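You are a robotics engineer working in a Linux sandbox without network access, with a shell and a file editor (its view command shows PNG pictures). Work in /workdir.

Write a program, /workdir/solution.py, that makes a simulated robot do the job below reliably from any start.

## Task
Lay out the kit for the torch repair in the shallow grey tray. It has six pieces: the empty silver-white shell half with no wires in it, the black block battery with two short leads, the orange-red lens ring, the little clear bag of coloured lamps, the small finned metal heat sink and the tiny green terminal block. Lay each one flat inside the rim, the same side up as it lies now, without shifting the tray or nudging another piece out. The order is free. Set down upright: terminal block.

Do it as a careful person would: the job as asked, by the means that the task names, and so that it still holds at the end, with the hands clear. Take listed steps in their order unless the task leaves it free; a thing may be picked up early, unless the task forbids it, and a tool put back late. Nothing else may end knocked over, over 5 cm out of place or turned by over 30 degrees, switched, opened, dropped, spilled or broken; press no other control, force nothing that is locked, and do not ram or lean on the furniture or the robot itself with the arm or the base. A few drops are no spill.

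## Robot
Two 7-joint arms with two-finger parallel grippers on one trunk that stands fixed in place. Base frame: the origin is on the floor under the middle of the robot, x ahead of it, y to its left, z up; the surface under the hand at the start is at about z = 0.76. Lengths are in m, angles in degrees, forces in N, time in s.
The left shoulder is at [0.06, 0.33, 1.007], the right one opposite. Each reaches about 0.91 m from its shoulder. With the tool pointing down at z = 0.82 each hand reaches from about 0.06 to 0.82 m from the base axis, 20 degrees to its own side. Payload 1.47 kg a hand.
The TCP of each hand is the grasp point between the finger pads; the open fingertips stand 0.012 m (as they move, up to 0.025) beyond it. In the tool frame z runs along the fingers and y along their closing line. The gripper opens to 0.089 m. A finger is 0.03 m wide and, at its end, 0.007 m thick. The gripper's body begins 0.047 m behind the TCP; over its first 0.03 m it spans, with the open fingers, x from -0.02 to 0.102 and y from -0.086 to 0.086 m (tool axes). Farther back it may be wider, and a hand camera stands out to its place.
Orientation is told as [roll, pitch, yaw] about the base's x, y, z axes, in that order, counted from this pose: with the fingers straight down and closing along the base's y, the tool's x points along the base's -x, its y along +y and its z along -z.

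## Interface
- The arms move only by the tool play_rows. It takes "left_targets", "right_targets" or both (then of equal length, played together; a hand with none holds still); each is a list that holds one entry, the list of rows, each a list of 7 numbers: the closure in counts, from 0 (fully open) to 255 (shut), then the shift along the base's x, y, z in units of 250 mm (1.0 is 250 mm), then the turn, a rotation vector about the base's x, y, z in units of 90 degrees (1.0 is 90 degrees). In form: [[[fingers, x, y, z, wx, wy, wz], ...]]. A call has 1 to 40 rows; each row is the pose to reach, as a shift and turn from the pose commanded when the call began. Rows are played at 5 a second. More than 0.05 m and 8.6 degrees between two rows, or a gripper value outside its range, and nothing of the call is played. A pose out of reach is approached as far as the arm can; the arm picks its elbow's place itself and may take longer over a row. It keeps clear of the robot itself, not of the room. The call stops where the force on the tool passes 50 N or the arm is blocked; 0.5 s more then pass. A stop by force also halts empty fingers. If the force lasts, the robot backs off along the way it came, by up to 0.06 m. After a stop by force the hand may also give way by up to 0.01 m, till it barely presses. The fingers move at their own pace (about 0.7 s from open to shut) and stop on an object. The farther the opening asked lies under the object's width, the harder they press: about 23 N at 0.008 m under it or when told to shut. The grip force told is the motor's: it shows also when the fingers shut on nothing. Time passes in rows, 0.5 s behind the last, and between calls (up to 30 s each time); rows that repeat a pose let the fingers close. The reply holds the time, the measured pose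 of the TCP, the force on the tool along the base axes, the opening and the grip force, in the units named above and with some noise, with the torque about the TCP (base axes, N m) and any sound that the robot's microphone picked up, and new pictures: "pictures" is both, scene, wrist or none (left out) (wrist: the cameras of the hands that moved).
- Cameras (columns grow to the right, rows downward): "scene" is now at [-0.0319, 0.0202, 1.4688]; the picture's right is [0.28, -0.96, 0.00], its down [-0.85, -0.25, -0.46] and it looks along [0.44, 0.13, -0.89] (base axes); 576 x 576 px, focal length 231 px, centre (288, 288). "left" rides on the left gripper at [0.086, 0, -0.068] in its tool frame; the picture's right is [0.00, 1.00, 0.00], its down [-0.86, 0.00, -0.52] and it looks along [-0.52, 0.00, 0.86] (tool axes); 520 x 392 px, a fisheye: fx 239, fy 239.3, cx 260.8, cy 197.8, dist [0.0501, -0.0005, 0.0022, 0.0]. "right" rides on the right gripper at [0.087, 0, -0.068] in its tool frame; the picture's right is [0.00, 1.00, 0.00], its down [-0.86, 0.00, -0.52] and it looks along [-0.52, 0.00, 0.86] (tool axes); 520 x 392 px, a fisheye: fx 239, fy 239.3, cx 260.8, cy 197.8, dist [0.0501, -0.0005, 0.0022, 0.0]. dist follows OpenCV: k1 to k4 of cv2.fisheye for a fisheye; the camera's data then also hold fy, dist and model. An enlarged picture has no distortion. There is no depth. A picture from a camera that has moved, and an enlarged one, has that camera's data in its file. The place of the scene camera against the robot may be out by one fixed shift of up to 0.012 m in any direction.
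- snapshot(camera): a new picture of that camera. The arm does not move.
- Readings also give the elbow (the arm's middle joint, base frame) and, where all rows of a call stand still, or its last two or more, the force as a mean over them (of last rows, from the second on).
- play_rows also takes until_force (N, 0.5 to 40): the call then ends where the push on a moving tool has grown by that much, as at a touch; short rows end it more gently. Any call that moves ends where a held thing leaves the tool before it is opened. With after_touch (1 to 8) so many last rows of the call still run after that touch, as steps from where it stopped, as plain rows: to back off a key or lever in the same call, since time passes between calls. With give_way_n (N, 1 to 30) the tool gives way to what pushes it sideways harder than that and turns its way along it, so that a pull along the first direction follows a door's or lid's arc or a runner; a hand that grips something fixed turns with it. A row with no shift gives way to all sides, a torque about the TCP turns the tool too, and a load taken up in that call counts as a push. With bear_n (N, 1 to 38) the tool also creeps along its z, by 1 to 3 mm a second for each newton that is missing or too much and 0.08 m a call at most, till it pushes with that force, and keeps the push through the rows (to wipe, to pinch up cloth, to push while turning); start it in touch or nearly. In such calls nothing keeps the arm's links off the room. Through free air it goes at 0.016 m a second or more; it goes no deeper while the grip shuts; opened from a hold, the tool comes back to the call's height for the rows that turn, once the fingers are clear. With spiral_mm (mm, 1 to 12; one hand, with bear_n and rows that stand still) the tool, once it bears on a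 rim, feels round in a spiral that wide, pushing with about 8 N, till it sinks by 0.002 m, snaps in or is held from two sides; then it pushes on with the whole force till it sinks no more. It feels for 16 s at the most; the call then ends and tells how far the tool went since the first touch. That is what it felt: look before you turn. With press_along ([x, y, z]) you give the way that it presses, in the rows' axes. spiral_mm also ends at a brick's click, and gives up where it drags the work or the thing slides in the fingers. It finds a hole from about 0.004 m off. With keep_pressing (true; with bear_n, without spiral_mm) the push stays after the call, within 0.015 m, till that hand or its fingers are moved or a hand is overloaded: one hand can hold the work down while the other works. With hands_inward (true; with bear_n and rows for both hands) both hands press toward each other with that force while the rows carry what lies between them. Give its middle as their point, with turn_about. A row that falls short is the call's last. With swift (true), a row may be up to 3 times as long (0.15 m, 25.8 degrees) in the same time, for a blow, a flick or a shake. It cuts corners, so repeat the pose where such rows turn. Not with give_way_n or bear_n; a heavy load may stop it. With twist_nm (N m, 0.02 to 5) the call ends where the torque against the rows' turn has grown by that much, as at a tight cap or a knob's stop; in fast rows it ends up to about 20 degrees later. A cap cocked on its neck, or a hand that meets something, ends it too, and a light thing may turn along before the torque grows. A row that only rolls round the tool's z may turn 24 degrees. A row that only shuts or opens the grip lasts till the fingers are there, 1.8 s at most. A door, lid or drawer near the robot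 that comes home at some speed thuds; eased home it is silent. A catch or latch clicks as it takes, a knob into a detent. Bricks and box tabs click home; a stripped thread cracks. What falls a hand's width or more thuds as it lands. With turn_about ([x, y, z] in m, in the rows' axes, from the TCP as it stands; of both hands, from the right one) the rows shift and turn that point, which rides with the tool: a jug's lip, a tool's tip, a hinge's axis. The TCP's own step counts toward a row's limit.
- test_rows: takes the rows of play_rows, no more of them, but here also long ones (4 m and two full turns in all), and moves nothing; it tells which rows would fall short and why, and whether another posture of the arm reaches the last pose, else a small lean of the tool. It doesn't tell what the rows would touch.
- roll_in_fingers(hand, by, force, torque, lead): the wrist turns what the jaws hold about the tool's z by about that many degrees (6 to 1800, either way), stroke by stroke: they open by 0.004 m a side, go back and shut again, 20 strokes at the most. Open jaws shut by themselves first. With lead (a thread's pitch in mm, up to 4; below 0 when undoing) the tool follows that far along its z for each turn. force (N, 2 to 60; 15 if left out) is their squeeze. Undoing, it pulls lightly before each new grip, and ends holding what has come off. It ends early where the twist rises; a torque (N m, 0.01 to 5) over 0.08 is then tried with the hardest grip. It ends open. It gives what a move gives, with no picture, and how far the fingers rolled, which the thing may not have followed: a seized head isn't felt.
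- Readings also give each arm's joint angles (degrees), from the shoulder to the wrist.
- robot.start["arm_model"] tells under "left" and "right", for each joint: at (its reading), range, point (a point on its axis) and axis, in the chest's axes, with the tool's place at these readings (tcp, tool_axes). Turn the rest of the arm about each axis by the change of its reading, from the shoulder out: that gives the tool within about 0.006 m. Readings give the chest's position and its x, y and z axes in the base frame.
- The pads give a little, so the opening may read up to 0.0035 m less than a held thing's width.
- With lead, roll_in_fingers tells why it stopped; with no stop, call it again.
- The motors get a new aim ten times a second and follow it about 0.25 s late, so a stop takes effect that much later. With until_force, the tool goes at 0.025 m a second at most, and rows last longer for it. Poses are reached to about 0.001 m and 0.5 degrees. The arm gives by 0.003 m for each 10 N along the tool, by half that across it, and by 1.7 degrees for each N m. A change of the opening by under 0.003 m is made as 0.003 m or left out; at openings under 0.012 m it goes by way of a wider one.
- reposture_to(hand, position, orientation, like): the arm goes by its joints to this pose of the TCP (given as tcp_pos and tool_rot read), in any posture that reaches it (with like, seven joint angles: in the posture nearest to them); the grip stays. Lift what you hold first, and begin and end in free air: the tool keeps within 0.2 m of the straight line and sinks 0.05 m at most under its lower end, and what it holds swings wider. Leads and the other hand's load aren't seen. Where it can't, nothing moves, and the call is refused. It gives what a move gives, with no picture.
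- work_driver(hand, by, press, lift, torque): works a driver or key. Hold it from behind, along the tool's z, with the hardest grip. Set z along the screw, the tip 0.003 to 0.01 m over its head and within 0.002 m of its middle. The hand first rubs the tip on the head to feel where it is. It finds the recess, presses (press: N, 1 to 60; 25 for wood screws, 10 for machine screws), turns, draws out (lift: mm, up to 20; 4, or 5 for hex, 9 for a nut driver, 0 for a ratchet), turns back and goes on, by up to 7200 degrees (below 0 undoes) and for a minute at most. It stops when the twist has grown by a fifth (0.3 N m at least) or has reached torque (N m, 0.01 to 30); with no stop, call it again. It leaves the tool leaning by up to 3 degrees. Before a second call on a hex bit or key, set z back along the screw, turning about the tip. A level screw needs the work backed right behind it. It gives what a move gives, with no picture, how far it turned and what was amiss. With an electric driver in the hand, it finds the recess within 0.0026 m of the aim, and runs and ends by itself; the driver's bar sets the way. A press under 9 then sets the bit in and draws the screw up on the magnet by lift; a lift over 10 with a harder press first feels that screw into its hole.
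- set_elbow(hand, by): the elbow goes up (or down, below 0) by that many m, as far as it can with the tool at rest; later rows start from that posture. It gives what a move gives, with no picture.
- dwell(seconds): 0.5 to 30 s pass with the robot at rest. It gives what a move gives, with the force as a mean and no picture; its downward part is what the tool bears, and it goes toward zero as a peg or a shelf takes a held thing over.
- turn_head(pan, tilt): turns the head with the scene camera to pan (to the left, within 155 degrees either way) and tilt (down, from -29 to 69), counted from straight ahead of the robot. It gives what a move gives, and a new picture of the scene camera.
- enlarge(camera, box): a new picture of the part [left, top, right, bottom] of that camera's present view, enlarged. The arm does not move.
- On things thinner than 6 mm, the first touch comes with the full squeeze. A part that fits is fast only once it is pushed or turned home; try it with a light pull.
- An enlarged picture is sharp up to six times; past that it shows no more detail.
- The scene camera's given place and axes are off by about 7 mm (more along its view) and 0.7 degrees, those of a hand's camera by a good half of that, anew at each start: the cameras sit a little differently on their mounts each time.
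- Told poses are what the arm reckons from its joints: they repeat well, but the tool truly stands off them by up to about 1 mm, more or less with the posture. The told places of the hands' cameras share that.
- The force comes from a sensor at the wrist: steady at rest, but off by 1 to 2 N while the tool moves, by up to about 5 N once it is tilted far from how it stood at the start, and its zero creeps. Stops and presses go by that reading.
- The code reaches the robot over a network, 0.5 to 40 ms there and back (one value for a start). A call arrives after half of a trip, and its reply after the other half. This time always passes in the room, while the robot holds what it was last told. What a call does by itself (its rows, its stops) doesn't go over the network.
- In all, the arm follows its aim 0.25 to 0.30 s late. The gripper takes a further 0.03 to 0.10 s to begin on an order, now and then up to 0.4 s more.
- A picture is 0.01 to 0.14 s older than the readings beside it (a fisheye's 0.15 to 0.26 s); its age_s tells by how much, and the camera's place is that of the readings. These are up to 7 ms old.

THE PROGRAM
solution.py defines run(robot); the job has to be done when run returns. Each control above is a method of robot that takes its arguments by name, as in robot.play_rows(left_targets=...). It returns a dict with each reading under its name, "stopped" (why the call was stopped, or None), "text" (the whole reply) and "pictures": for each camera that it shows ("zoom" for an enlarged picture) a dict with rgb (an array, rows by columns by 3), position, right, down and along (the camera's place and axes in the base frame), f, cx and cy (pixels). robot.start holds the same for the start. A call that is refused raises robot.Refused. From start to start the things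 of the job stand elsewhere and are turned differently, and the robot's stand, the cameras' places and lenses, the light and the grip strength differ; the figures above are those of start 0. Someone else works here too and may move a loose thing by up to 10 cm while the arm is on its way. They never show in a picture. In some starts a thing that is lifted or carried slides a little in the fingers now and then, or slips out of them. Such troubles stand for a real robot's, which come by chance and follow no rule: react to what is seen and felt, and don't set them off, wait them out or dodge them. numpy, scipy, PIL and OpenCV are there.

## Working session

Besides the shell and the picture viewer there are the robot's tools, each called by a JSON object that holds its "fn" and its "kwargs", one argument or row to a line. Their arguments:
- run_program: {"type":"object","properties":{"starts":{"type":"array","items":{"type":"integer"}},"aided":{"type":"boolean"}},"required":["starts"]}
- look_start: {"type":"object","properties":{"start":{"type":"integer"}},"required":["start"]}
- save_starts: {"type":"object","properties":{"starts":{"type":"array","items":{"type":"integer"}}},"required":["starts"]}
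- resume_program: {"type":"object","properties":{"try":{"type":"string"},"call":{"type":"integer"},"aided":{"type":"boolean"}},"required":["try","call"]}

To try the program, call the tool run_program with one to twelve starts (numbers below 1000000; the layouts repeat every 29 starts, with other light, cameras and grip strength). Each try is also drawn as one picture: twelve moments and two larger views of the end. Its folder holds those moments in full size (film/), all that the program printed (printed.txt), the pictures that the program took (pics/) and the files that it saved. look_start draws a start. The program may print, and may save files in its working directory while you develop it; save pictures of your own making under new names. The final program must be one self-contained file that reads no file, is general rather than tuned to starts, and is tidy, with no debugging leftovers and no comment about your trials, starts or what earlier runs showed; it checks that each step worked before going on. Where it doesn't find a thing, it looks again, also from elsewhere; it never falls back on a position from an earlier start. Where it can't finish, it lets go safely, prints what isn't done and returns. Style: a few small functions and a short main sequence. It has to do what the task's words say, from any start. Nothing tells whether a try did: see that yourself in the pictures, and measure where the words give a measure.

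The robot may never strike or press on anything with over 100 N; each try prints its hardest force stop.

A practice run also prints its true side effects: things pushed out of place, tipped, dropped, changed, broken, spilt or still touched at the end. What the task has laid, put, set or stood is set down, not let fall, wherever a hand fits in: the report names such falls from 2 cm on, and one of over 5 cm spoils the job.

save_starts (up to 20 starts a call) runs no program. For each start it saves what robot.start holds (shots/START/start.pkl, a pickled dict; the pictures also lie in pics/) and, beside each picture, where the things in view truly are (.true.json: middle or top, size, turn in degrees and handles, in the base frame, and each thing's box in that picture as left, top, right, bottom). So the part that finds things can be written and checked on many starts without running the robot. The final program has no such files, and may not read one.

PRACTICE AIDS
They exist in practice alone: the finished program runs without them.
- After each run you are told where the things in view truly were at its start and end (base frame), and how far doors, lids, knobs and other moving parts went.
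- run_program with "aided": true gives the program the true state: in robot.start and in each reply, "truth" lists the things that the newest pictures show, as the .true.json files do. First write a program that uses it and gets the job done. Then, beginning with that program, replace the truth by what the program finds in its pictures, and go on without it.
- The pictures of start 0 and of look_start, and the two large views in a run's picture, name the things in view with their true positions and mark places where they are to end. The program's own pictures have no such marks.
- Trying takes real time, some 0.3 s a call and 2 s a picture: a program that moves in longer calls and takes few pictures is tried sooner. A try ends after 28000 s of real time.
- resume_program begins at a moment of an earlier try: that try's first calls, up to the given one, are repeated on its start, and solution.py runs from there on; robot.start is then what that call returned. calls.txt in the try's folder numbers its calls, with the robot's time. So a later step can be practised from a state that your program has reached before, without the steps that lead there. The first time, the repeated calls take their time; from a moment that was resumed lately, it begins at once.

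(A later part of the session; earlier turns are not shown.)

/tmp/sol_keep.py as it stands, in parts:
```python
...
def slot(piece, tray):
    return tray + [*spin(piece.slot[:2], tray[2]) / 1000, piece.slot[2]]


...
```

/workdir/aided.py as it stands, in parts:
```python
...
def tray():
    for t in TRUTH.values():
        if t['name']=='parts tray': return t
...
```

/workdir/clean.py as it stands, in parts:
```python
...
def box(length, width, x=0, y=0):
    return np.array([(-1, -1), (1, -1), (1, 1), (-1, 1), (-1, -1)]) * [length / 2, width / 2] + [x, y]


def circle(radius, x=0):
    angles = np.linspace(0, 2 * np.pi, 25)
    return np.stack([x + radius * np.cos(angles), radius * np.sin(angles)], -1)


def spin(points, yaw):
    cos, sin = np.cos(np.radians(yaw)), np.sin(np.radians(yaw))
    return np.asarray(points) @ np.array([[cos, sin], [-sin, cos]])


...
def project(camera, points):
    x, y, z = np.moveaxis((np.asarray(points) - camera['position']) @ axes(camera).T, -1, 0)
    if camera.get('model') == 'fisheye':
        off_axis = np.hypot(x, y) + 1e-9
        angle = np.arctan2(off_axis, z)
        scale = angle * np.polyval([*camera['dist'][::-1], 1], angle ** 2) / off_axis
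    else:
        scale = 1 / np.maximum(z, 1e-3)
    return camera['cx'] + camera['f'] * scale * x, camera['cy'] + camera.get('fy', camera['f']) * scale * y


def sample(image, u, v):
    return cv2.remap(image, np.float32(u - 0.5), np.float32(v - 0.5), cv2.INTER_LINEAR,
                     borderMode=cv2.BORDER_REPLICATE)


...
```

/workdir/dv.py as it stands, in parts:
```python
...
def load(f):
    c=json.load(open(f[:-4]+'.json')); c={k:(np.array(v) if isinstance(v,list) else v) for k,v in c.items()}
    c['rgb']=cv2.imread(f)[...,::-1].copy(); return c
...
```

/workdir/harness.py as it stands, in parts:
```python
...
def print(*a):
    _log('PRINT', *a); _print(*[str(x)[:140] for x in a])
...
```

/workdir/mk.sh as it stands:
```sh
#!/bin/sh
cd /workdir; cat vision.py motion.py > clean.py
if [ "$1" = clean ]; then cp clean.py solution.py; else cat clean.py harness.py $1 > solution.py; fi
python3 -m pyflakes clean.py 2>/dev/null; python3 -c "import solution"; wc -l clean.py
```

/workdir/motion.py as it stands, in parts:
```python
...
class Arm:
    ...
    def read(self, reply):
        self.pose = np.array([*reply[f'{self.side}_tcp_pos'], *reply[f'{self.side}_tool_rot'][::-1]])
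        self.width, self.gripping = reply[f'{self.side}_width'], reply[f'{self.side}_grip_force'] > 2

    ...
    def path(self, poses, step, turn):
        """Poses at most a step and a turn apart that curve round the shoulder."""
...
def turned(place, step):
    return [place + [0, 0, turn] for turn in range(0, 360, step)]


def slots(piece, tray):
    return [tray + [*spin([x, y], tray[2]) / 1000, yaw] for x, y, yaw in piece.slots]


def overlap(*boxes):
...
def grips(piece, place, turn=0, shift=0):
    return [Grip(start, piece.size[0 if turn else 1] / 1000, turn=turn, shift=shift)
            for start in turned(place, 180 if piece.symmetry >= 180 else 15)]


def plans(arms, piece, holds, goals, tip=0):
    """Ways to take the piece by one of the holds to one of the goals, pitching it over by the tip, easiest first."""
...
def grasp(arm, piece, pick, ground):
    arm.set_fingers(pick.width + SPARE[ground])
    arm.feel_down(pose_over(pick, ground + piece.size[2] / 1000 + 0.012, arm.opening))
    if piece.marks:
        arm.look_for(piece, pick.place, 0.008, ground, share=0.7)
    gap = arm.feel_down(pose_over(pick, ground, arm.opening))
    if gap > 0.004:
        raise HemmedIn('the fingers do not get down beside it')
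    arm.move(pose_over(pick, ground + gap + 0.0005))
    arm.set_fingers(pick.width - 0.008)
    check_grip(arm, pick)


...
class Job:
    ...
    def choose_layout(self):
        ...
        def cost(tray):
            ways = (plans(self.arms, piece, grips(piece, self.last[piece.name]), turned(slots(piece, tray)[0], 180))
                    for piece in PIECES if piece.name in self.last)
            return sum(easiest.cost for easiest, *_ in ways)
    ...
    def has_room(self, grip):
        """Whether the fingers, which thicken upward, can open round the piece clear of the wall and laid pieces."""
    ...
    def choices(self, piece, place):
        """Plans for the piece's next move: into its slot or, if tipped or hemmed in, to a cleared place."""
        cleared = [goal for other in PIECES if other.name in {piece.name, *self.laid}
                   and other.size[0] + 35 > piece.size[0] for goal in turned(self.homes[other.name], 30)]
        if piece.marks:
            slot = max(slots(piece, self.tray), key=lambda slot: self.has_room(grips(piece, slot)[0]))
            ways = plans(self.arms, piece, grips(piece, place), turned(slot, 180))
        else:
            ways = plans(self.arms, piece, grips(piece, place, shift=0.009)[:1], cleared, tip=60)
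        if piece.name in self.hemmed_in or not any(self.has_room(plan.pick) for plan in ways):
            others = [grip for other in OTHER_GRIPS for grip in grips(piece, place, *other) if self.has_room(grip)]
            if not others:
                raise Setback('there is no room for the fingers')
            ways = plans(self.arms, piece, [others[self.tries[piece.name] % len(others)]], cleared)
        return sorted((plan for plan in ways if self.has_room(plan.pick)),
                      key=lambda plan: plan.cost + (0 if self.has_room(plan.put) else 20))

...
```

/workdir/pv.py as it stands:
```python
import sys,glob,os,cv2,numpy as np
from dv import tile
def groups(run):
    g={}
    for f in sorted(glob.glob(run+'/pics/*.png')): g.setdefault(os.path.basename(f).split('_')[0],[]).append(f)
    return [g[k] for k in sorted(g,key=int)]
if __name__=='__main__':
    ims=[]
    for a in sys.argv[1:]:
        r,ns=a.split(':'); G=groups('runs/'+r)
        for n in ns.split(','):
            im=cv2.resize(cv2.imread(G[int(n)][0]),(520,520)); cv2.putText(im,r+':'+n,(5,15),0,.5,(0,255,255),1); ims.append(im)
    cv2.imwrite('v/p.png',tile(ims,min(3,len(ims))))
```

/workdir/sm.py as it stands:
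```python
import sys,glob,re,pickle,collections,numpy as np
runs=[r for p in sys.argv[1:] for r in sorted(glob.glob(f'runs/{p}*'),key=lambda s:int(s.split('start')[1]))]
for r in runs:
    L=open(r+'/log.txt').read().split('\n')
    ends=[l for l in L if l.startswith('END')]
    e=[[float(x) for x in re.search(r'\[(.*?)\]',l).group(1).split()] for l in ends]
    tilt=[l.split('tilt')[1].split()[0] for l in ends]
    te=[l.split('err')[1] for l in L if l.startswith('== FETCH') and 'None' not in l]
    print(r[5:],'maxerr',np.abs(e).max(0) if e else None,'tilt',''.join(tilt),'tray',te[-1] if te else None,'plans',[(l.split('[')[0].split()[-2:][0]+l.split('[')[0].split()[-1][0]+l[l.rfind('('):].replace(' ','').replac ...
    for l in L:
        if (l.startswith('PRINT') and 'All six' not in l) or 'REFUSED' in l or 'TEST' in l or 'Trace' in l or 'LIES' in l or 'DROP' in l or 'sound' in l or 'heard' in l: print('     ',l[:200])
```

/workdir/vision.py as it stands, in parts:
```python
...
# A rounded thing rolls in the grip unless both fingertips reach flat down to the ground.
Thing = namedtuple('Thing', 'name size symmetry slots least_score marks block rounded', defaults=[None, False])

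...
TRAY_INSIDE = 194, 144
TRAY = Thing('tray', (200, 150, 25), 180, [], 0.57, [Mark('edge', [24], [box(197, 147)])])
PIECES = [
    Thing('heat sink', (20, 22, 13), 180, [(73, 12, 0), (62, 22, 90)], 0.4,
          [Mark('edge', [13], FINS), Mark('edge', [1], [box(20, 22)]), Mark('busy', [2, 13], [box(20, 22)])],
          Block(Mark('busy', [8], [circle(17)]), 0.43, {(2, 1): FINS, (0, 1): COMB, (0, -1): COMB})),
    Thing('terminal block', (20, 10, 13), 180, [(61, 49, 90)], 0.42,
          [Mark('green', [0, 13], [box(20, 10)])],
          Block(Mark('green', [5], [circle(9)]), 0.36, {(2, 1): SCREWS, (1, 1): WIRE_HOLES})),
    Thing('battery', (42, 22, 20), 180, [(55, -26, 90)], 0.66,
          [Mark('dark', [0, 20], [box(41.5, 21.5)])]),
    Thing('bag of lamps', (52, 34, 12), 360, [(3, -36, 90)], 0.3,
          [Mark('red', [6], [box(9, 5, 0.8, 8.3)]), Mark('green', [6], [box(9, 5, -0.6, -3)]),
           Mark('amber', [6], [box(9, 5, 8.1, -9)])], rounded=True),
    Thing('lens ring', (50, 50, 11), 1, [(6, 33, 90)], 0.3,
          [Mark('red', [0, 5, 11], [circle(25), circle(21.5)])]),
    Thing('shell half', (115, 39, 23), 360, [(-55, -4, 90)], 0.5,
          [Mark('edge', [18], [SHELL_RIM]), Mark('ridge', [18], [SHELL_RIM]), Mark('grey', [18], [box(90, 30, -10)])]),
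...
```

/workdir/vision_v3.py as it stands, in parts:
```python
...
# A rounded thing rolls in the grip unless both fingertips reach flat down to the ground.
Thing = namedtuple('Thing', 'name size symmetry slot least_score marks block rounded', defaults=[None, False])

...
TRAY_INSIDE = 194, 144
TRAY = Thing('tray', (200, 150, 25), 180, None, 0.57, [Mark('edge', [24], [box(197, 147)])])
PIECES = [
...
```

```bash
cd /workdir && python3 sm.py 031; for s in 111 112; do grep -E "FETCH|END" runs/031_start$s/log.txt; done; grep -n -B6 -A4 "force" runs/031_start111/log.txt | cut -c1-230 | head -40
```

```text
031_start111 maxerr [1.5 3.  1. ] tilt 000000 tray  [-0.9 -0.1 -0.1] plans ['39r', '39r', '31l', '36l', '47l(15,0)', '30l']
031_start112 maxerr [3.5 2.1 0. ] tilt 000000 tray  [-0.2 -3.1 -0.5] plans ['41r', '33r', '35r', '43r', '54l(25,0)', '27l']
== FETCH heat sink tray [  0.4391   0.1119 269.9225] err [-0.9  1.9 -0.1]
== FETCH terminal block tray [  0.4391   0.1119 269.9225] err [-0.9  1.9 -0.1]
== FETCH battery tray [  0.4391   0.1119 269.9225] err [-0.9 -0.1 -0.1]
== FETCH bag of lamps tray [  0.4391   0.1119 269.9225] err [-0.9 -0.1 -0.1]
== FETCH lens ring tray [  0.4391   0.1119 269.9225] err [-0.9 -0.1 -0.1]
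== FETCH shell half tray [  0.4391   0.1119 269.9225] err [-0.9 -0.1 -0.1]
END heat sink [-1. -1.  1.] tilt 0 [0.764, 0.777]
END terminal block [-1. -1.  0.] tilt 0 [0.764, 0.777]
END battery [ 1.5 -2.   0. ] tilt 0 [0.764, 0.784]
END bag of lamps [ 1. -1. -1.] tilt 0 [0.764, 0.776]
END lens ring [ 1. -1.  0.] tilt 0 [0.764, 0.775]
END shell half [ 1. -3.  0.] tilt 0 [0.764, 0.787]
== FETCH heat sink tray [  0.3438   0.1209 275.493 ] err [-0.2 -0.1  0.5]
== FETCH terminal block tray [  0.3438   0.1209 275.493 ] err [-0.2 -0.1  0.5]
== FETCH battery tray [  0.3438   0.1209 275.493 ] err [-0.2 -3.1 -0.5]
== FETCH bag of lamps tray [  0.3438   0.1209 275.493 ] err [-0.2 -3.1 -0.5]
== FETCH lens ring tray [  0.3438   0.1209 275.493 ] err [-0.2 -3.1 -0.5]
== FETCH shell half tray [  0.3438   0.1209 275.493 ] err [-0.2 -3.1 -0.5]
END heat sink [ 0.6 -0.6  0. ] tilt 0 [0.764, 0.777]
END terminal block [0.7 1.8 0. ] tilt 0 [0.764, 0.777]
END battery [ 2.9 -0.2  0. ] tilt 0 [0.764, 0.784]
END bag of lamps [3.5 2.1 0. ] tilt 0 [0.764, 0.776]
END lens ring [3.5 0.2 0. ] tilt 0 [0.764, 0.775]
END shell half [3.5 1.2 0. ] tilt 0 [0.764, 0.787]
21-   PLAN heat sink 39 right [  0.344  -0.219 138.749] [  0.451   0.039 269.923] (0, 0)
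22-33 play r 5  [0.3449, -0.2191, 0.8191] [0.0, -0.1, 138.9] 0.0888 0.0 [-0.1, 0.3, 0.0] [-4, -18, 27, 161, 14, 36, 52] 51.3 
23-   LOC pic21 heat sink 0.02 need 0.28 [('0.54', [-0.8, 1.7, 0.6]), ('0.28', [-0.8, 10.8, -3.3]), ('0.21', [2.3, -7.1, 16.0])] 0.2s
24-37 play r 1  [0.3442, -0.2187, 0.8203] [0.1, 0.1, 138.9] 0.0356 0.0 [0.1, 0.1, 0.3] [-4, -18, 28, 161, 14, 36, 53] 53.8 
25-38 play r 4 F [0.3466, -0.2183, 0.8053] [0.2, 0.0, 142.4] 0.0356 0.1 [-0.1, 0.6, 0.3] [-4, -14, 28, 161, 12, 32, 50] 55.1 
26-   LOC pic23 heat sink 0.008 need 0.28 [('0.54', [-1.4, 1.2, 0.6])] 0.1s
27:42 play r 7 F [0.3464, -0.2178, 0.7847] [0.1, 0.0, 142.4] 0.0356 0.1 [0.1, 0.1, 1.2] [-5, -9, 29, 162, 10, 27, 52] 58.5 stopped in row 7 (right hand): the force on the tool changed by as much as was asked; the 
28-43 play r 1  [0.3463, -0.2189, 0.7859] [-0.3, -0.3, 142.9] 0.0356 0.0 [-0.3, 0.4, 0.3] [-5, -10, 28, 162, 11, 27, 50] 59.3 
29:44 play r 1  [0.3461, -0.2189, 0.7859] [-0.2, -0.3, 142.9] 0.022 17.2 [0.1, 0.7, 1.2] [-5, -10, 28, 162, 11, 27, 50] 60.2 stopped in row 1 (right hand): the force on the tool passed its limit at 50 N (the reading
30-45 play r 4  [0.3465, -0.2184, 0.8265] [-0.1, -0.1, 142.5] 0.022 22.5 [0.1, 0.4, 0.2] [-3, -18, 26, 160, 14, 37, 49] 62.1 
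31-46 play r 17  [0.4504, 0.0399, 0.8252] [0.2, 0.0, -90.2] 0.022 22.4 [-0.2, -0.1, 0.2] [11, 28, 36, 111, -22, 48, -32] 66.0 
32:47 play r 10 F [0.4514, 0.0386, 0.791] [0.2, 0.0, -89.8] 0.022 22.5 [0.4, 0.3, 0.9] [12, 31, 34, 112, -25, 44, -30] 68.7 stopped in row 10 (right hand): the force on the tool changed by as much as was asked; the
33-48 play r 1  [0.4515, 0.0386, 0.791] [-0.4, 0.1, -89.8] 0.0292 0.1 [-0.2, 0.2, 0.5] [12, 32, 34, 111, -24, 44, -31] 69.7 
34-49 play r 4  [0.4511, 0.038, 0.8307] [-0.3, 0.1, -89.8] 0.0292 0.1 [0.1, 0.3, 0.1] [10, 27, 36, 110, -21, 49, -33] 71.0 
35-50 play r 4  [0.4515, 0.0374, 0.9405] [-0.1, 0.2, -89.9] 0.0292 0.1 [0.0, 0.4, 0.1] [7, 18, 40, 104, -12, 63, -38] 72.4 
36-51 play r 1  [0.4516, 0.0377, 0.9407] [-0.1, 0.2, -89.9] 0.0888 0.0 [-0.2, 0.4, 0.1] [7, 18, 40, 104, -12, 63, -38] 73.8 
--
44-   PLAN terminal block 39 right [  0.38   -0.102 270.   ] [  0.488   0.051 539.923] (0, 0)
45-62 play r 5  [0.38, -0.1027, 0.8194] [0.0, -0.1, -90.1] 0.0888 0.1 [-0.1, 0.1, 0.0] [44, 0, -9, 144, 0, 36, -54] 84.4 
46-   LOC pic29 terminal block 0.02 need 0.29 [('0.83', [-0.4, -0.4, 2.0]), ('0.44', [-5.4, -0.8, 2.0]), ('0.41', [5.8, -0.4, 2.0])] 0.0s
47-66 play r 1  [0.3799, -0.1026, 0.8198] [0.1, 0.0, -90.1] 0.0236 0.1 [0.1, 0.1, 0.3] [44, 0, -9, 144, 0, 36, -54] 86.7 
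48-67 play r 4 F [0.3814, -0.1012, 0.8066] [0.0, 0.0, -90.1] 0.0236 0.1 [0.2, 0.4, 0.6] [44, 3, -9, 144, 1, 33, -55] 88.1 
49-   LOC pic31 terminal block 0.008 need 0.29 [('0.81', [-1.0, -0.4, 2.0]), ('0.24', [-3.5, -2.9, 62.0]), ('0.22', [3.6, -5.1, -85.5])] 0.0s
50:71 play r 7 F [0.3819, -0.1011, 0.7853] [-0.2, 0.0, -89.8] 0.0236 0.1 [-0.2, 0.3, 1.7] [44, 6, -8, 144, 2, 30, -56] 91.4 stopped in row 7 (right hand): the force on the tool changed by as much as was asked; the 
51-72 play r 1  [0.3819, -0.1025, 0.7851] [-0.2, 0.0, -89.8] 0.0236 0.0 [-0.2, 0.5, 0.7] [44, 6, -8, 144, 2, 30, -56] 92.2 
52-73 play r 1  [0.3819, -0.1026, 0.7851] [-0.2, 0.0, -89.8] 0.01 17.7 [-0.3, 0.6, 0.8] [44, 6, -8, 144, 2, 30, -56] 93.1 
53-74 play r 4  [0.3806, -0.1016, 0.8257] [0.3, 0.0, -90.4] 0.01 18.5 [0.2, 0.3, 0.8] [44, -1, -8, 144, 0, 36, -54] 94.5 
54-75 play r 12  [0.4891, 0.0514, 0.826] [-0.2, 0.1, -179.8] 0.01 17.6 [0.3, 0.5, 0.3] [54, 30, -15, 102, 10, 50, 35] 97.5 
55:76 play r 11 F [0.4883, 0.051, 0.7891] [-0.2, 0.0, 179.9] 0.01 18.0 [0.3, 0.4, 0.9] [54, 33, -14, 103, 11, 45, 35] 100.5 stopped in row 11 (right hand): the force on the tool changed by as much as was asked; the
56-77 play r 1  [0.4872, 0.0509, 0.7892] [0.3, 0.0, 179.9] 0.0172 0.2 [0.3, -0.1, 0.7] [54, 33, -14, 103, 10, 45, 35] 101.4 
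57-78 play r 4  [0.4875, 0.0514, 0.8288] [0.3, 0.1, 179.9] 0.0172 0.1 [-0.3, 0.2, 0.3] [54, 29, -15, 102, 9, 50, 36] 102.8 
58-79 play r 4  [0.4877, 0.051, 0.9407] [0.3, 0.1, 179.9] 0.0172 0.1 [0.5, 0.4, 0.3] [54, 22, -15, 94, 6, 66, 38] 104.2 
59-80 play r 1  [0.488, 0.0513, 0.9402] [0.3, 0.1, 179.9] 0.0888 0.1 [0.1, 0.0, 0.0] [54, 22, -15, 94, 6, 65, 38] 105.5 
--
69-   PLAN battery 31 left [  0.308   0.059 238.005] [  0.413   0.057 539.923] (0, 0)
70-92 play l 5  [0.3076, 0.059, 0.8203] [-0.2, 0.0, -122.0] 0.0888 0.1 [0.6, 0.2, 0.3] [37, -4, 11, 149, 1, 35, 104] 119.9 
71-   LOC pic37 battery 0.02 need 0.46 [('0.72', [1.9, 2.0, 10.7]), ('0.24', [-14.5, 0.1, 7.0]), ('0.02', [-16.5, -18.8, -61.8])] 0.1s
72-96 play l 1  [0.3078, 0.059, 0.821] [-0.1, 0.0, -122.0] 0.036 0.1 [0.5, 0.3, 0.2] [37, -4, 10, 149, 1, 35, 104] 122.2 
73-97 play l 3 F [0.3102, 0.0606, 0.8122] [-0.1, 0.0, -112.2] 0.036 0.0 [0.1, 0.0, 0.3] [36, -3, 11, 149, 1, 34, 114] 123.4 
74-   LOC pic39 battery 0.008 need 0.46 [('0.82', [2.0, 0.8, -1.4])] 0.0s
```

```bash
cd /workdir && cat > bv.py <<'E'
import pickle,sys,cv2,numpy as np
from pv import groups
import clean as c
ims=[]
for run in sys.argv[1:]:
    R=pickle.load(open(f'runs/{run}/rec.pkl','rb')); G=groups('runs/'+run)
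    for r in R:
        if r['name']=='battery' and np.isscalar(r['reach']) and r['reach'] in (0.02,):
            pic=dict(r['cam'],rgb=cv2.imread(G[r['pic']][0]))
            t=r['true']
            g=np.arange(-55,55,.2)
            X,Y=np.meshgrid(g,-g)
            P=c.spin(np.stack([X,Y],-1)/1000,t[2])+t[:2]
            for h in (0.002,0.012):
                u,v=c.project(pic,np.dstack([P,np.full(X.shape,.76+h)]))
                im=c.sample(pic['rgb'],u,v).copy()
                for k in range(-50,51,10):
                    p=int((k+55)/.2); cv2.line(im,(p,0),(p,549),(255,200,0),1); cv2.line(im,(0,p),(549,p),(255,200,0),1); cv2.putText(im,str(k),(p+2,12),0,.4,(0,0,255)); cv2.putText(im,str(-k),(2,p-2),0,.4,(0,0,255))
                ims.append(im)
            print(run, c.spin(pic['position'][:2]-t[:2],-t[2]).round(3), pic['position'][2]-.76)
cv2.imwrite('v/p.png',np.vstack([np.hstack(ims[0::2]),np.hstack(ims[1::2])]))
E
python3 bv.py 031_start111 031_start112 029_start27
```

```text
031_start111 [0.085 0.008] 0.12873219999999996
031_start112 [ 0.085 -0.007] 0.13223346999999996
029_start27 [0.082 0.004] 0.1235340399999999
```

View /workdir/v/p.png

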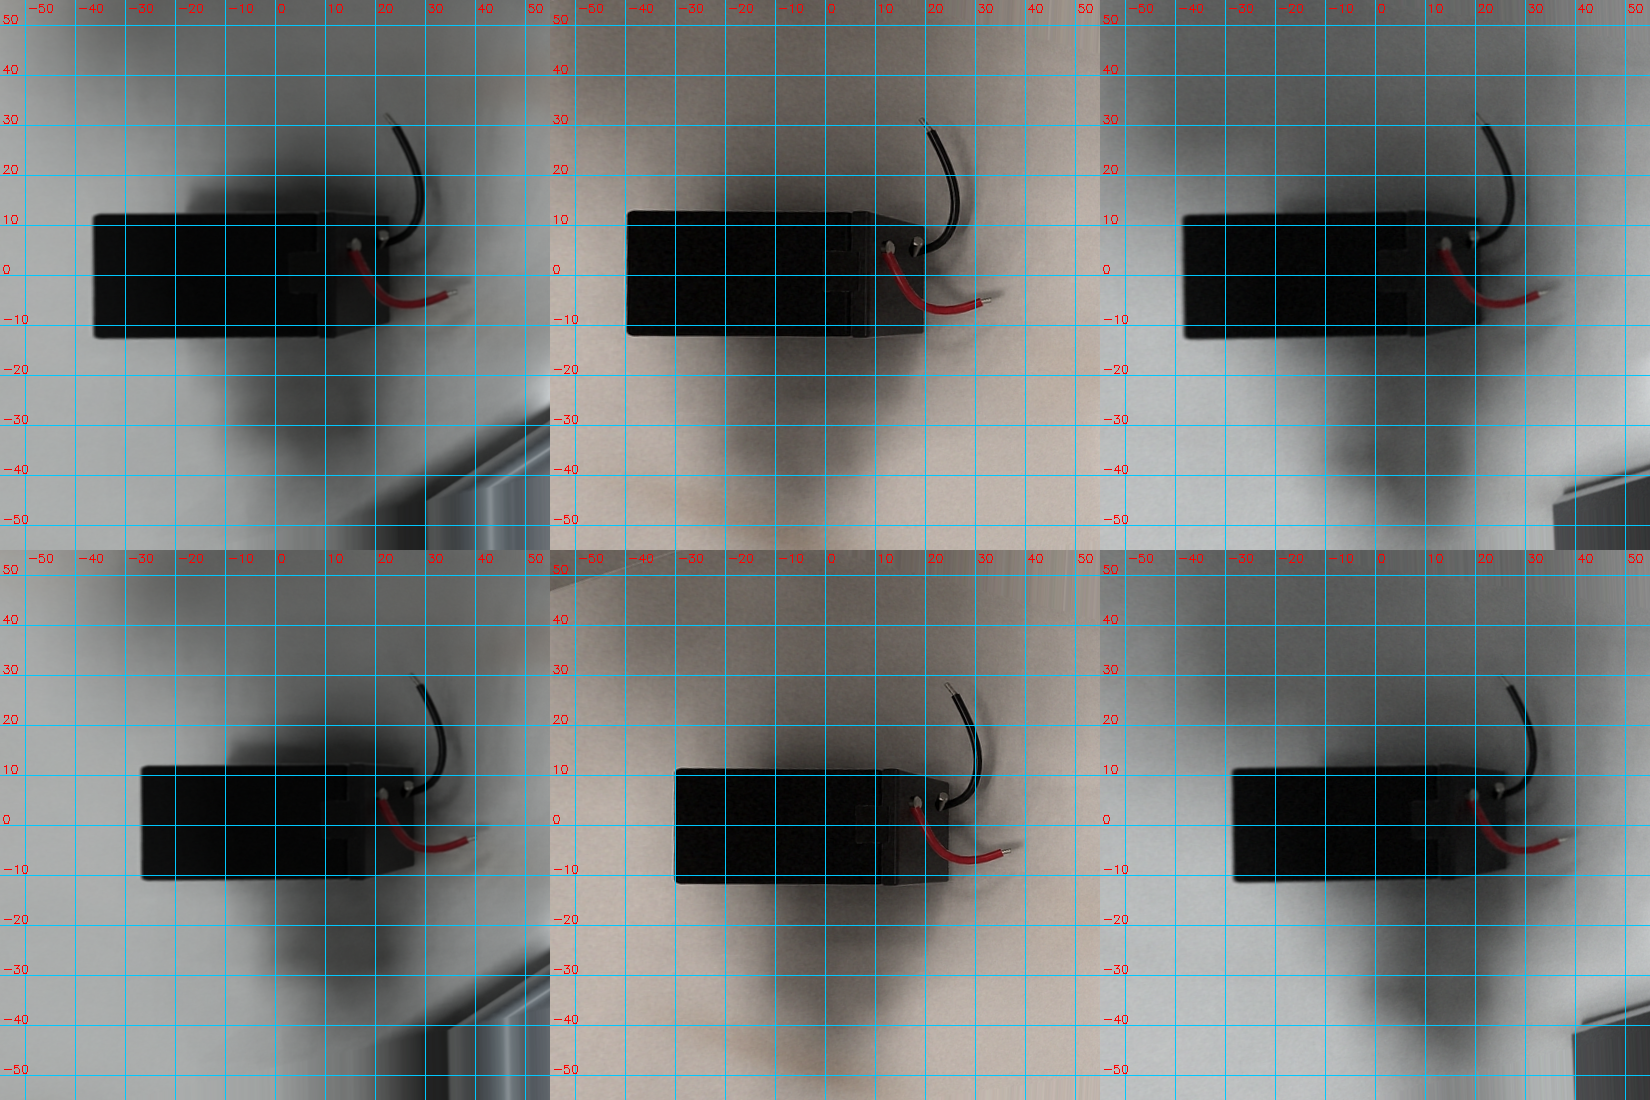

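```bash
cd /workdir && sed -n 42,46p runs/031_start111/calls.txt | cut -c1-400; grep -l "passed its limit" runs/*/log.txt | while read f; do echo $f; grep -B3 "passed its limit" $f | cut -c1-150 | tail -4; done 2>/dev/null | tail -40
cat > lay.py <<'E'
import numpy as np, itertools, sys
from clean import box, spin, circle
def B(*a): return box(*a)[:-1].astype(float)
red=np.array([(21,-9),(39,-7),(39,-1),(21,5)],float); blk=np.array([(21,4),(31,8),(32,18),(24,32),(19,30)],float)
fl=np.array([(25,-19),(46,-22),(58,-26),(58,5),(46,28),(25,20)],float)
P=dict(sink=([(B(20,22),13)],22,5),term=([(B(20,10),13)],10,5),
 batt=([(B(42,22),20),(red,10),(-red,10),(blk,8),(-blk,8)],22,5),
 bag=([(B(52,34),12)],34,2),ring=([(circle(25.5)[:-1:2],11)],50,12),shell=([(B(115,39),23),(fl,23),(-fl,23)],39,5))
N=list(P)
D=np.stack([np.cos(np.radians(np.arange(0,360,15))),np.sin(np.radians(np.arange(0,360,15)))],1)
def sup(poly,yaw): return (spin(poly,yaw)@D.T).max(0)
def cons(yaws):
    C=[]
    for i,n in enumerate(N):
        parts,w,lean=P[n]
        hi=B(30+2*lean,w+8+34); lo=B(30+lean,w+8+18)
        for poly,lab in [(p,'piece') for p,_ in parts]+[(hi,'fing')]:
            C.append((i,-1,sup(poly,yaws[i]),0 if lab=='piece' else 3,lab))
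        for j,m in enumerate(N):
            if j==i: continue
            for q,h in P[m][0]:
                neg=sup(-q,yaws[j])
                if j<i:
                    for p,_ in parts: C.append((i,j,sup(p,yaws[i])+neg,0,'piece'))
                C.append((i,j,sup(hi if h>15 else lo,yaws[i])+neg,2 if j<i else 6,'fing'))
    return C
def prep(yaws):
    C=cons(yaws); W=[c for c in C if c[1]<0]; Q=[c for c in C if c[1]>=0]
    wi=np.array([c[0] for c in W]); ws=np.array([c[2][[0,6,12,18]] for c in W]); wb=np.array([c[3] for c in W])
    qi=np.array([c[0] for c in Q]); qj=np.array([c[1] for c in Q]); qs=np.array([c[2] for c in Q]); qb=np.array([c[3] for c in Q])
    def f(X):
        a=(np.array([97,72,97,72])-X[...,wi,:]@D[[0,6,12,18]].T-ws).min(-1)+wb
        b=((X[...,qj,:]-X[...,qi,:])@D.T-qs).max(-1)+qb
        return np.concatenate([a,b],-1)
    return f,W+Q
def soft(c): return -np.log(np.exp(-np.clip(c,-200,200)/1.5).sum(-1))*1.5
def opt(f,X,rng,it=260):
    s=soft(f(X))
    for k in range(it):
        Y=X+rng.normal(size=(24,6,2))*(25*(1-k/it)**3+.3)*(rng.random((24,6,1))<.35)
        t=soft(f(Y)); b=t.argmax()
        if t[b]>s: s,X=t[b],Y[b]
    return s,X
def show(yaws,X):
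    f,C=prep(yaws); c=f(np.array(X,float))
    print(yaws,np.round(X).astype(int).tolist(),'soft %.1f'%soft(c))
    print('   ',[(N[C[k][0]],C[k][4],N[C[k][1]] if C[k][1]>=0 else 'wall',round(float(c[k]-C[k][3]),1)) for k in np.argsort(c)[:12]])
if __name__=='__main__':
    show((0,90,90,90,90,90),[(73,12),(61,49),(55,-26),(3,-36),(6,33),(-55,-4)])
    rng=np.random.default_rng(0); R=[]
    for yaws in itertools.product((0,90),repeat=6):
        f,_=prep(yaws)
        R.append(max((opt(f,rng.uniform(-1,1,(6,2))*[75,50],rng) for _ in range(14)),key=lambda r:r[0])+(yaws,))
    for s,X,y in sorted(R,key=lambda r:-r[0])[:6]: show(y,X)
E
time python3 lay.py
```

```text
42 58.5 s play_rows
43 59.3 s play_rows
44 60.2 s play_rows
45 62.1 s play_rows
46 66.0 s play_rows
runs/026_start31/log.txt
   LOC pic21 heat sink 0.008 need 0.28 [('0.52', [-0.8, -1.0, 2.1])] 0.1s
40 play r 7 F [0.3263, -0.3954, 0.7853] [-0.1, -0.3, -130.0] 0.0355 0.1 [0.2, -0.1, 0.6] [16, -17, -35, 168, -21, 28, -49] 57.0 stopped in row 7 (righ
41 play r 1  [0.3257, -0.3942, 0.7862] [0.3, 0.0, -129.9] 0.0355 0.0 [0.4, 0.0, -0.1] [15, -18, -34, 168, -22, 28, -49] 57.8 
42 play r 1  [0.3256, -0.3954, 0.7865] [0.3, 0.0, -129.9] 0.0219 21.4 [0.3, 0.1, 0.2] [15, -18, -34, 168, -22, 28, -49] 58.6 stopped in row 1 (right h
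runs/031_start111/log.txt
   LOC pic23 heat sink 0.008 need 0.28 [('0.54', [-1.4, 1.2, 0.6])] 0.1s
42 play r 7 F [0.3464, -0.2178, 0.7847] [0.1, 0.0, 142.4] 0.0356 0.1 [0.1, 0.1, 1.2] [-5, -9, 29, 162, 10, 27, 52] 58.5 stopped in row 7 (right hand):
43 play r 1  [0.3463, -0.2189, 0.7859] [-0.3, -0.3, 142.9] 0.0356 0.0 [-0.3, 0.4, 0.3] [-5, -10, 28, 162, 11, 27, 50] 59.3 
44 play r 1  [0.3461, -0.2189, 0.7859] [-0.2, -0.3, 142.9] 0.022 17.2 [0.1, 0.7, 1.2] [-5, -10, 28, 162, 11, 27, 50] 60.2 stopped in row 1 (right hand
(0, 90, 90, 90, 90, 90) [[73, 12], [61, 49], [55, -26], [3, -36], [6, 33], [-55, -4]] soft -7.5
    [('sink', 'fing', 'batt', -13.0), ('ring', 'fing', 'shell', -11.0), ('sink', 'fing', 'batt', -8.5), ('bag', 'fing', 'shell', -8.0), ('batt', 'piece', 'sink', -1.0), ('ring', 'fing', 'shell', -4.5), ('shell', 'fing', 'wall', 1.5), ('bag', 'fing', 'batt', 3.0), ('bag', 'piece', 'batt', 5.8), ('term', 'fing', 'wall', 3.0), ('batt', 'piece', 'sink', 6.0), ('bag', 'fing', 'shell', 0.5)]
(90, 90, 90, 90, 90, 0) [[61, -18], [63, -49], [-60, 26], [15, -37], [-45, -40], [33, 29]] soft 1.9
    [('shell', 'fing', 'wall', 2.1), ('batt', 'piece', 'wall', 5.2), ('shell', 'piece', 'batt', 5.7), ('term', 'fing', 'wall', 2.8), ('term', 'fing', 'sink', 3.9), ('ring', 'piece', 'batt', 6.0), ('ring', 'piece', 'wall', 6.2), ('shell', 'piece', 'wall', 6.3), ('shell', 'fing', 'sink', 4.7), ('shell', 'piece', 'wall', 6.8), ('batt', 'piece', 'wall', 6.8), ('sink', 'fing', 'wall', 3.9)]
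(0, 0, 90, 0, 90, 90) [[-73, 12], [-75, 44], [-10, -27], [-63, -32], [-21, 40], [54, -5]] soft 1.7
    [('bag', 'fing', 'wall', 1.8), ('term', 'fing', 'wall', 1.9), ('bag', 'fing', 'sink', 3.0), ('term', 'fing', 'sink', 3.3), ('shell', 'fing', 'wall', 2.6), ('ring', 'piece', 'batt', 5.7), ('ring', 'piece', 'wall', 6.2), ('batt', 'piece', 'wall', 6.2), ('ring', 'fing', 'sink', 4.5), ('shell', 'piece', 'batt', 6.6), ('sink', 'fing', 'wall', 3.6), ('ring', 'fing', 'shell', 0.8)]
(0, 90, 90, 90, 0, 90) [[-75, -38], [-43, -40], [-7, -28], [-11, 42], [-65, 19], [55, -6]] soft 1.5
    [('shell', 'fing', 'wall', 1.4), ('bag', 'piece', 'wall', 4.5), ('bag', 'piece', 'batt', 4.6), ('batt', 'piece', 'wall', 4.9), ('shell', 'piece', 'batt', 5.0), ('sink', 'fing', 'wall', 2.3), ('term', 'fing', 'sink', 3.4), ('term', 'fing', 'batt', -0.4), ('ring', 'piece', 'wall', 6.3), ('bag', 'fing', 'shell', 0.3), ('bag', 'fing', 'ring', 0.4), ('ring', 'fing', 'batt', 5.6)]
(0, 0, 90, 90, 90, 90) [[75, 38], [-9, 3], [60, -26], [9, -40], [23, 40], [-56, 1]] soft 1.3
    [('shell', 'fing', 'wall', 0.9), ('bag', 'fing', 'batt', 2.5), ('bag', 'fing', 'shell', -1.5), ('batt', 'piece', 'wall', 4.7), ('sink', 'fing', 'wall', 2.1), ('term', 'fing', 'ring', -0.7), ('bag', 'piece', 'wall', 5.7), ('term', 'fing', 'bag', -0.2), ('shell', 'fing', 'term', 3.8), ('ring', 'fing', 'sink', 3.8), ('ring', 'piece', 'wall', 6.1), ('sink', 'fing', 'batt', 0.7)]
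(90, 0, 90, 90, 90, 90) [[-61, 1], [5, 41], [-4, -18], [-57, -42], [-48, 42], [55, -6]] soft 1.2
    [('bag', 'piece', 'wall', 4.3), ('ring', 'piece', 'wall', 4.4), ('shell', 'fing', 'wall', 1.6), ('sink', 'fing', 'ring', -1.4), ('sink', 'fing', 'bag', -1.3), ('shell', 'piece', 'batt', 5.1), ('bag', 'fing', 'wall', 2.3), ('bag', 'fing', 'batt', 3.3), ('ring', 'fing', 'wall', 2.9), ('bag', 'piece', 'sink', 6.2), ('sink', 'fing', 'wall', 3.5), ('ring', 'piece', 'sink', 6.5)]
(0, 90, 90, 90, 90, 0) [[-76, 37], [-45, 27], [60, -26], [-8, 37], [50, 41], [-33, -28]] soft 1.2
    [('term', 'fing', 'sink', 2.3), ('sink', 'fing', 'wall', 1.4), ('ring', 'fing', 'bag', 2.4), ('bag', 'fing', 'term', 2.4), ('ring', 'fing', 'wall', 1.5), ('batt', 'piece', 'wall', 5.2), ('shell', 'piece', 'batt', 5.4), ('ring', 'piece', 'wall', 5.7), ('ring', 'piece', 'batt', 5.7), ('shell', 'piece', 'wall', 6.0), ('shell', 'fing', 'wall', 3.1), ('shell', 'piece', 'wall', 6.5)]
real	2m3.618s
user	1m23.838s
sys	0m39.271s
```

```bash
cd /workdir && sed -i "s/0 if lab=='piece' else 3,lab/0 if lab=='piece' else 6,lab/; s/2 if j<i else 6,'fing'/4 if j<i else 11,'fing'/" lay.py && sed -i 's/range(14))/range(30))/' lay.py && export OMP_NUM_THREADS=1 OPENBLAS_NUM_THREADS=1 && time python3 lay.py
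```

```text
(0, 90, 90, 90, 90, 90) [[73, 12], [61, 49], [55, -26], [3, -36], [6, 33], [-55, -4]] soft -3.0
    [('sink', 'fing', 'batt', -13.0), ('batt', 'piece', 'sink', -1.0), ('ring', 'fing', 'shell', -11.0), ('sink', 'fing', 'batt', -8.5), ('bag', 'fing', 'shell', -8.0), ('bag', 'piece', 'batt', 5.8), ('batt', 'piece', 'sink', 6.0), ('ring', 'fing', 'shell', -4.5), ('bag', 'fing', 'batt', 3.0), ('batt', 'piece', 'wall', 7.0), ('shell', 'fing', 'wall', 1.5), ('term', 'fing', 'wall', 3.0)]
(90, 90, 0, 0, 0, 0) [[-14, -17], [-14, -49], [47, -33], [-62, -33], [-63, 25], [30, 31]] soft 3.8
    [('shell', 'fing', 'wall', 0.9), ('ring', 'fing', 'bag', 3.0), ('bag', 'fing', 'wall', 1.0), ('ring', 'fing', 'wall', 1.0), ('batt', 'piece', 'wall', 7.4), ('shell', 'piece', 'batt', 7.6), ('ring', 'piece', 'wall', 8.8), ('bag', 'piece', 'wall', 8.8), ('shell', 'piece', 'wall', 8.8), ('term', 'fing', 'wall', 2.9), ('term', 'fing', 'sink', 4.9), ('shell', 'piece', 'sink', 9.3)]
(0, 90, 90, 0, 0, 90) [[-8, -37], [25, -47], [8, 23], [61, 33], [64, -25], [-56, 4]] soft 3.7
    [('shell', 'fing', 'wall', 0.7), ('bag', 'fing', 'wall', 0.9), ('ring', 'fing', 'wall', 1.0), ('ring', 'piece', 'wall', 7.1), ('ring', 'fing', 'bag', 3.1), ('shell', 'piece', 'batt', 7.3), ('ring', 'fing', 'batt', 3.7), ('sink', 'fing', 'wall', 2.5), ('term', 'fing', 'ring', -2.3), ('sink', 'fing', 'batt', -2.3), ('term', 'fing', 'sink', 4.8), ('shell', 'piece', 'sink', 9.5)]
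(0, 90, 0, 90, 0, 90) [[-9, 38], [-4, 5], [49, 34], [9, -38], [63, -26], [-55, 1]] soft 3.6
    [('ring', 'fing', 'wall', 0.3), ('batt', 'piece', 'wall', 6.3), ('ring', 'fing', 'batt', 2.3), ('bag', 'piece', 'wall', 7.6), ('sink', 'fing', 'wall', 1.8), ('bag', 'piece', 'term', 7.8), ('shell', 'fing', 'wall', 1.9), ('term', 'fing', 'sink', 4.3), ('ring', 'piece', 'wall', 8.8), ('bag', 'fing', 'shell', -2.1), ('batt', 'piece', 'wall', 8.9), ('bag', 'fing', 'ring', -2.0)]
(0, 90, 0, 0, 0, 90) [[-72, 16], [-69, 50], [-15, 34], [-63, -31], [-3, -26], [56, 3]] soft 3.5
    [('ring', 'fing', 'wall', 0.2), ('ring', 'fing', 'batt', 2.3), ('batt', 'piece', 'wall', 6.5), ('shell', 'fing', 'wall', 0.8), ('term', 'fing', 'wall', 1.6), ('bag', 'piece', 'wall', 8.0), ('ring', 'piece', 'bag', 8.0), ('shell', 'piece', 'batt', 8.1), ('shell', 'fing', 'ring', 4.1), ('term', 'fing', 'batt', -2.6), ('shell', 'fing', 'batt', 5.2), ('bag', 'fing', 'sink', 5.3)]
(90, 0, 0, 90, 0, 0) [[11, -50], [11, -18], [-50, -34], [57, -35], [-63, 26], [30, 30]] soft 3.5
    [('batt', 'piece', 'wall', 6.3), ('ring', 'fing', 'wall', 0.3), ('ring', 'fing', 'batt', 2.4), ('shell', 'fing', 'wall', 1.4), ('term', 'fing', 'shell', -3.3), ('term', 'fing', 'sink', 3.8), ('sink', 'fing', 'wall', 1.8), ('bag', 'fing', 'wall', 2.2), ('batt', 'piece', 'wall', 8.2), ('ring', 'piece', 'wall', 8.3), ('bag', 'fing', 'sink', 4.7), ('sink', 'fing', 'batt', -2.1)]
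(90, 90, 90, 0, 90, 0) [[15, -16], [15, -49], [-58, 24], [63, -30], [-38, -40], [31, 31]] soft 3.3
    [('shell', 'fing', 'wall', 0.1), ('ring', 'piece', 'wall', 6.4), ('shell', 'piece', 'batt', 6.6), ('batt', 'piece', 'wall', 6.7), ('ring', 'piece', 'batt', 7.3), ('ring', 'fing', 'sink', 4.3), ('bag', 'piece', 'wall', 8.3), ('ring', 'piece', 'batt', 8.3), ('shell', 'piece', 'wall', 8.4), ('ring', 'fing', 'batt', 4.5), ('sink', 'fing', 'bag', -2.4), ('batt', 'piece', 'wall', 8.6)]
real	3m59.444s
user	2m42.219s
sys	1m17.150s
```

```bash
cd /workdir && python3 - <<'E'
v=open('vision.py').read(); m=open('motion.py').read(); h=open('harness.py').read()
def rep(s,a,b):
    assert s.count(a)==1,(a,s.count(a)); return s.replace(a,b)
v=rep(v,"'name size symmetry slots least_score","'name size symmetry slot least_score")
v=rep(v,"180, [], 0.57","180, None, 0.57")
v=rep(v,"[(73, 12, 0), (62, 22, 90)]","(-14, -17, 90)")
v=rep(v,"[(61, 49, 90)]","(-14, -49, 90)")
v=rep(v,"[(55, -26, 90)]","(47, -33, 0)")
v=rep(v,"[(3, -36, 90)]","(-62, -33, 0)")
v=rep(v,"[(6, 33, 90)]","(-63, 25, 0)")
v=rep(v,"[(-55, -4, 90)]","(30, 31, 0)")
v=rep(v,"PIECES = [\n","# The slots leave room for the fingers and for the battery's stiff leads, whichever way round a piece is laid.\nPIECES = [\n")
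m=rep(m,'''def slots(piece, tray):
    return [tray + [*spin([x, y], tray[2]) / 1000, yaw] for x, y, yaw in piece.slots]
''','''def slots(piece, tray):
    """The piece's place in the tray, either way round."""
    return turned(tray + [*spin(piece.slot[:2], tray[2]) / 1000, piece.slot[2]], 180)
''')
m=rep(m,"turned(slots(piece, tray)[0], 180))","slots(piece, tray))")
m=rep(m,'''            slot = max(slots(piece, self.tray), key=lambda slot: self.has_room(grips(piece, slot)[0]))
            ways = plans(self.arms, piece, grips(piece, place), turned(slot, 180))
''','''            ways = plans(self.arms, piece, grips(piece, place), slots(piece, self.tray))
''')
m=rep(m,"ground + gap + 0.0005))","ground + gap + (0.0005 if piece.rounded else 0.0015)))")
open('vision.py','w').write(v); open('motion.py','w').write(m)
E
./mk.sh; python3 - <<'E'
import sys; sys.path.insert(0,'/workdir')
import lay
lay.show((90,90,0,0,0,0),[[-14,-17],[-14,-49],[47,-33],[-62,-33],[-63,25],[30,31]])
import numpy as np
f,C=lay.prep((90,90,0,0,0,0)); c=f(np.array([[-14,-17],[-14,-49],[47,-33],[-62,-33],[-63,25],[30,31]],float))
print([(lay.N[k[0]],lay.N[k[1]],round(x-k[3],1)) for k,x in zip(C,c) if k[3]==11 and x-11<5])
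E
```

```text
759 clean.py
(90, 90, 0, 0, 0, 0) [[-14, -17], [-14, -49], [47, -33], [-62, -33], [-63, 25], [30, 31]] soft 3.7
    [('shell', 'fing', 'wall', 0.5), ('bag', 'fing', 'wall', 1.0), ('ring', 'fing', 'bag', 3.0), ('ring', 'fing', 'wall', 1.0), ('batt', 'piece', 'wall', 7.0), ('shell', 'piece', 'batt', 8.4), ('term', 'fing', 'sink', 4.5), ('ring', 'piece', 'wall', 8.5), ('sink', 'fing', 'bag', -2.0), ('term', 'fing', 'wall', 3.0), ('sink', 'fing', 'batt', -2.0), ('shell', 'piece', 'wall', 9.0)]
[('sink', 'term', np.float64(4.5)), ('sink', 'batt', np.float64(-2.0)), ('sink', 'bag', np.float64(-2.0)), ('sink', 'shell', np.float64(0.0)), ('term', 'batt', np.float64(4.0)), ('term', 'bag', np.float64(4.0)), ('bag', 'ring', np.float64(2.5))]
```

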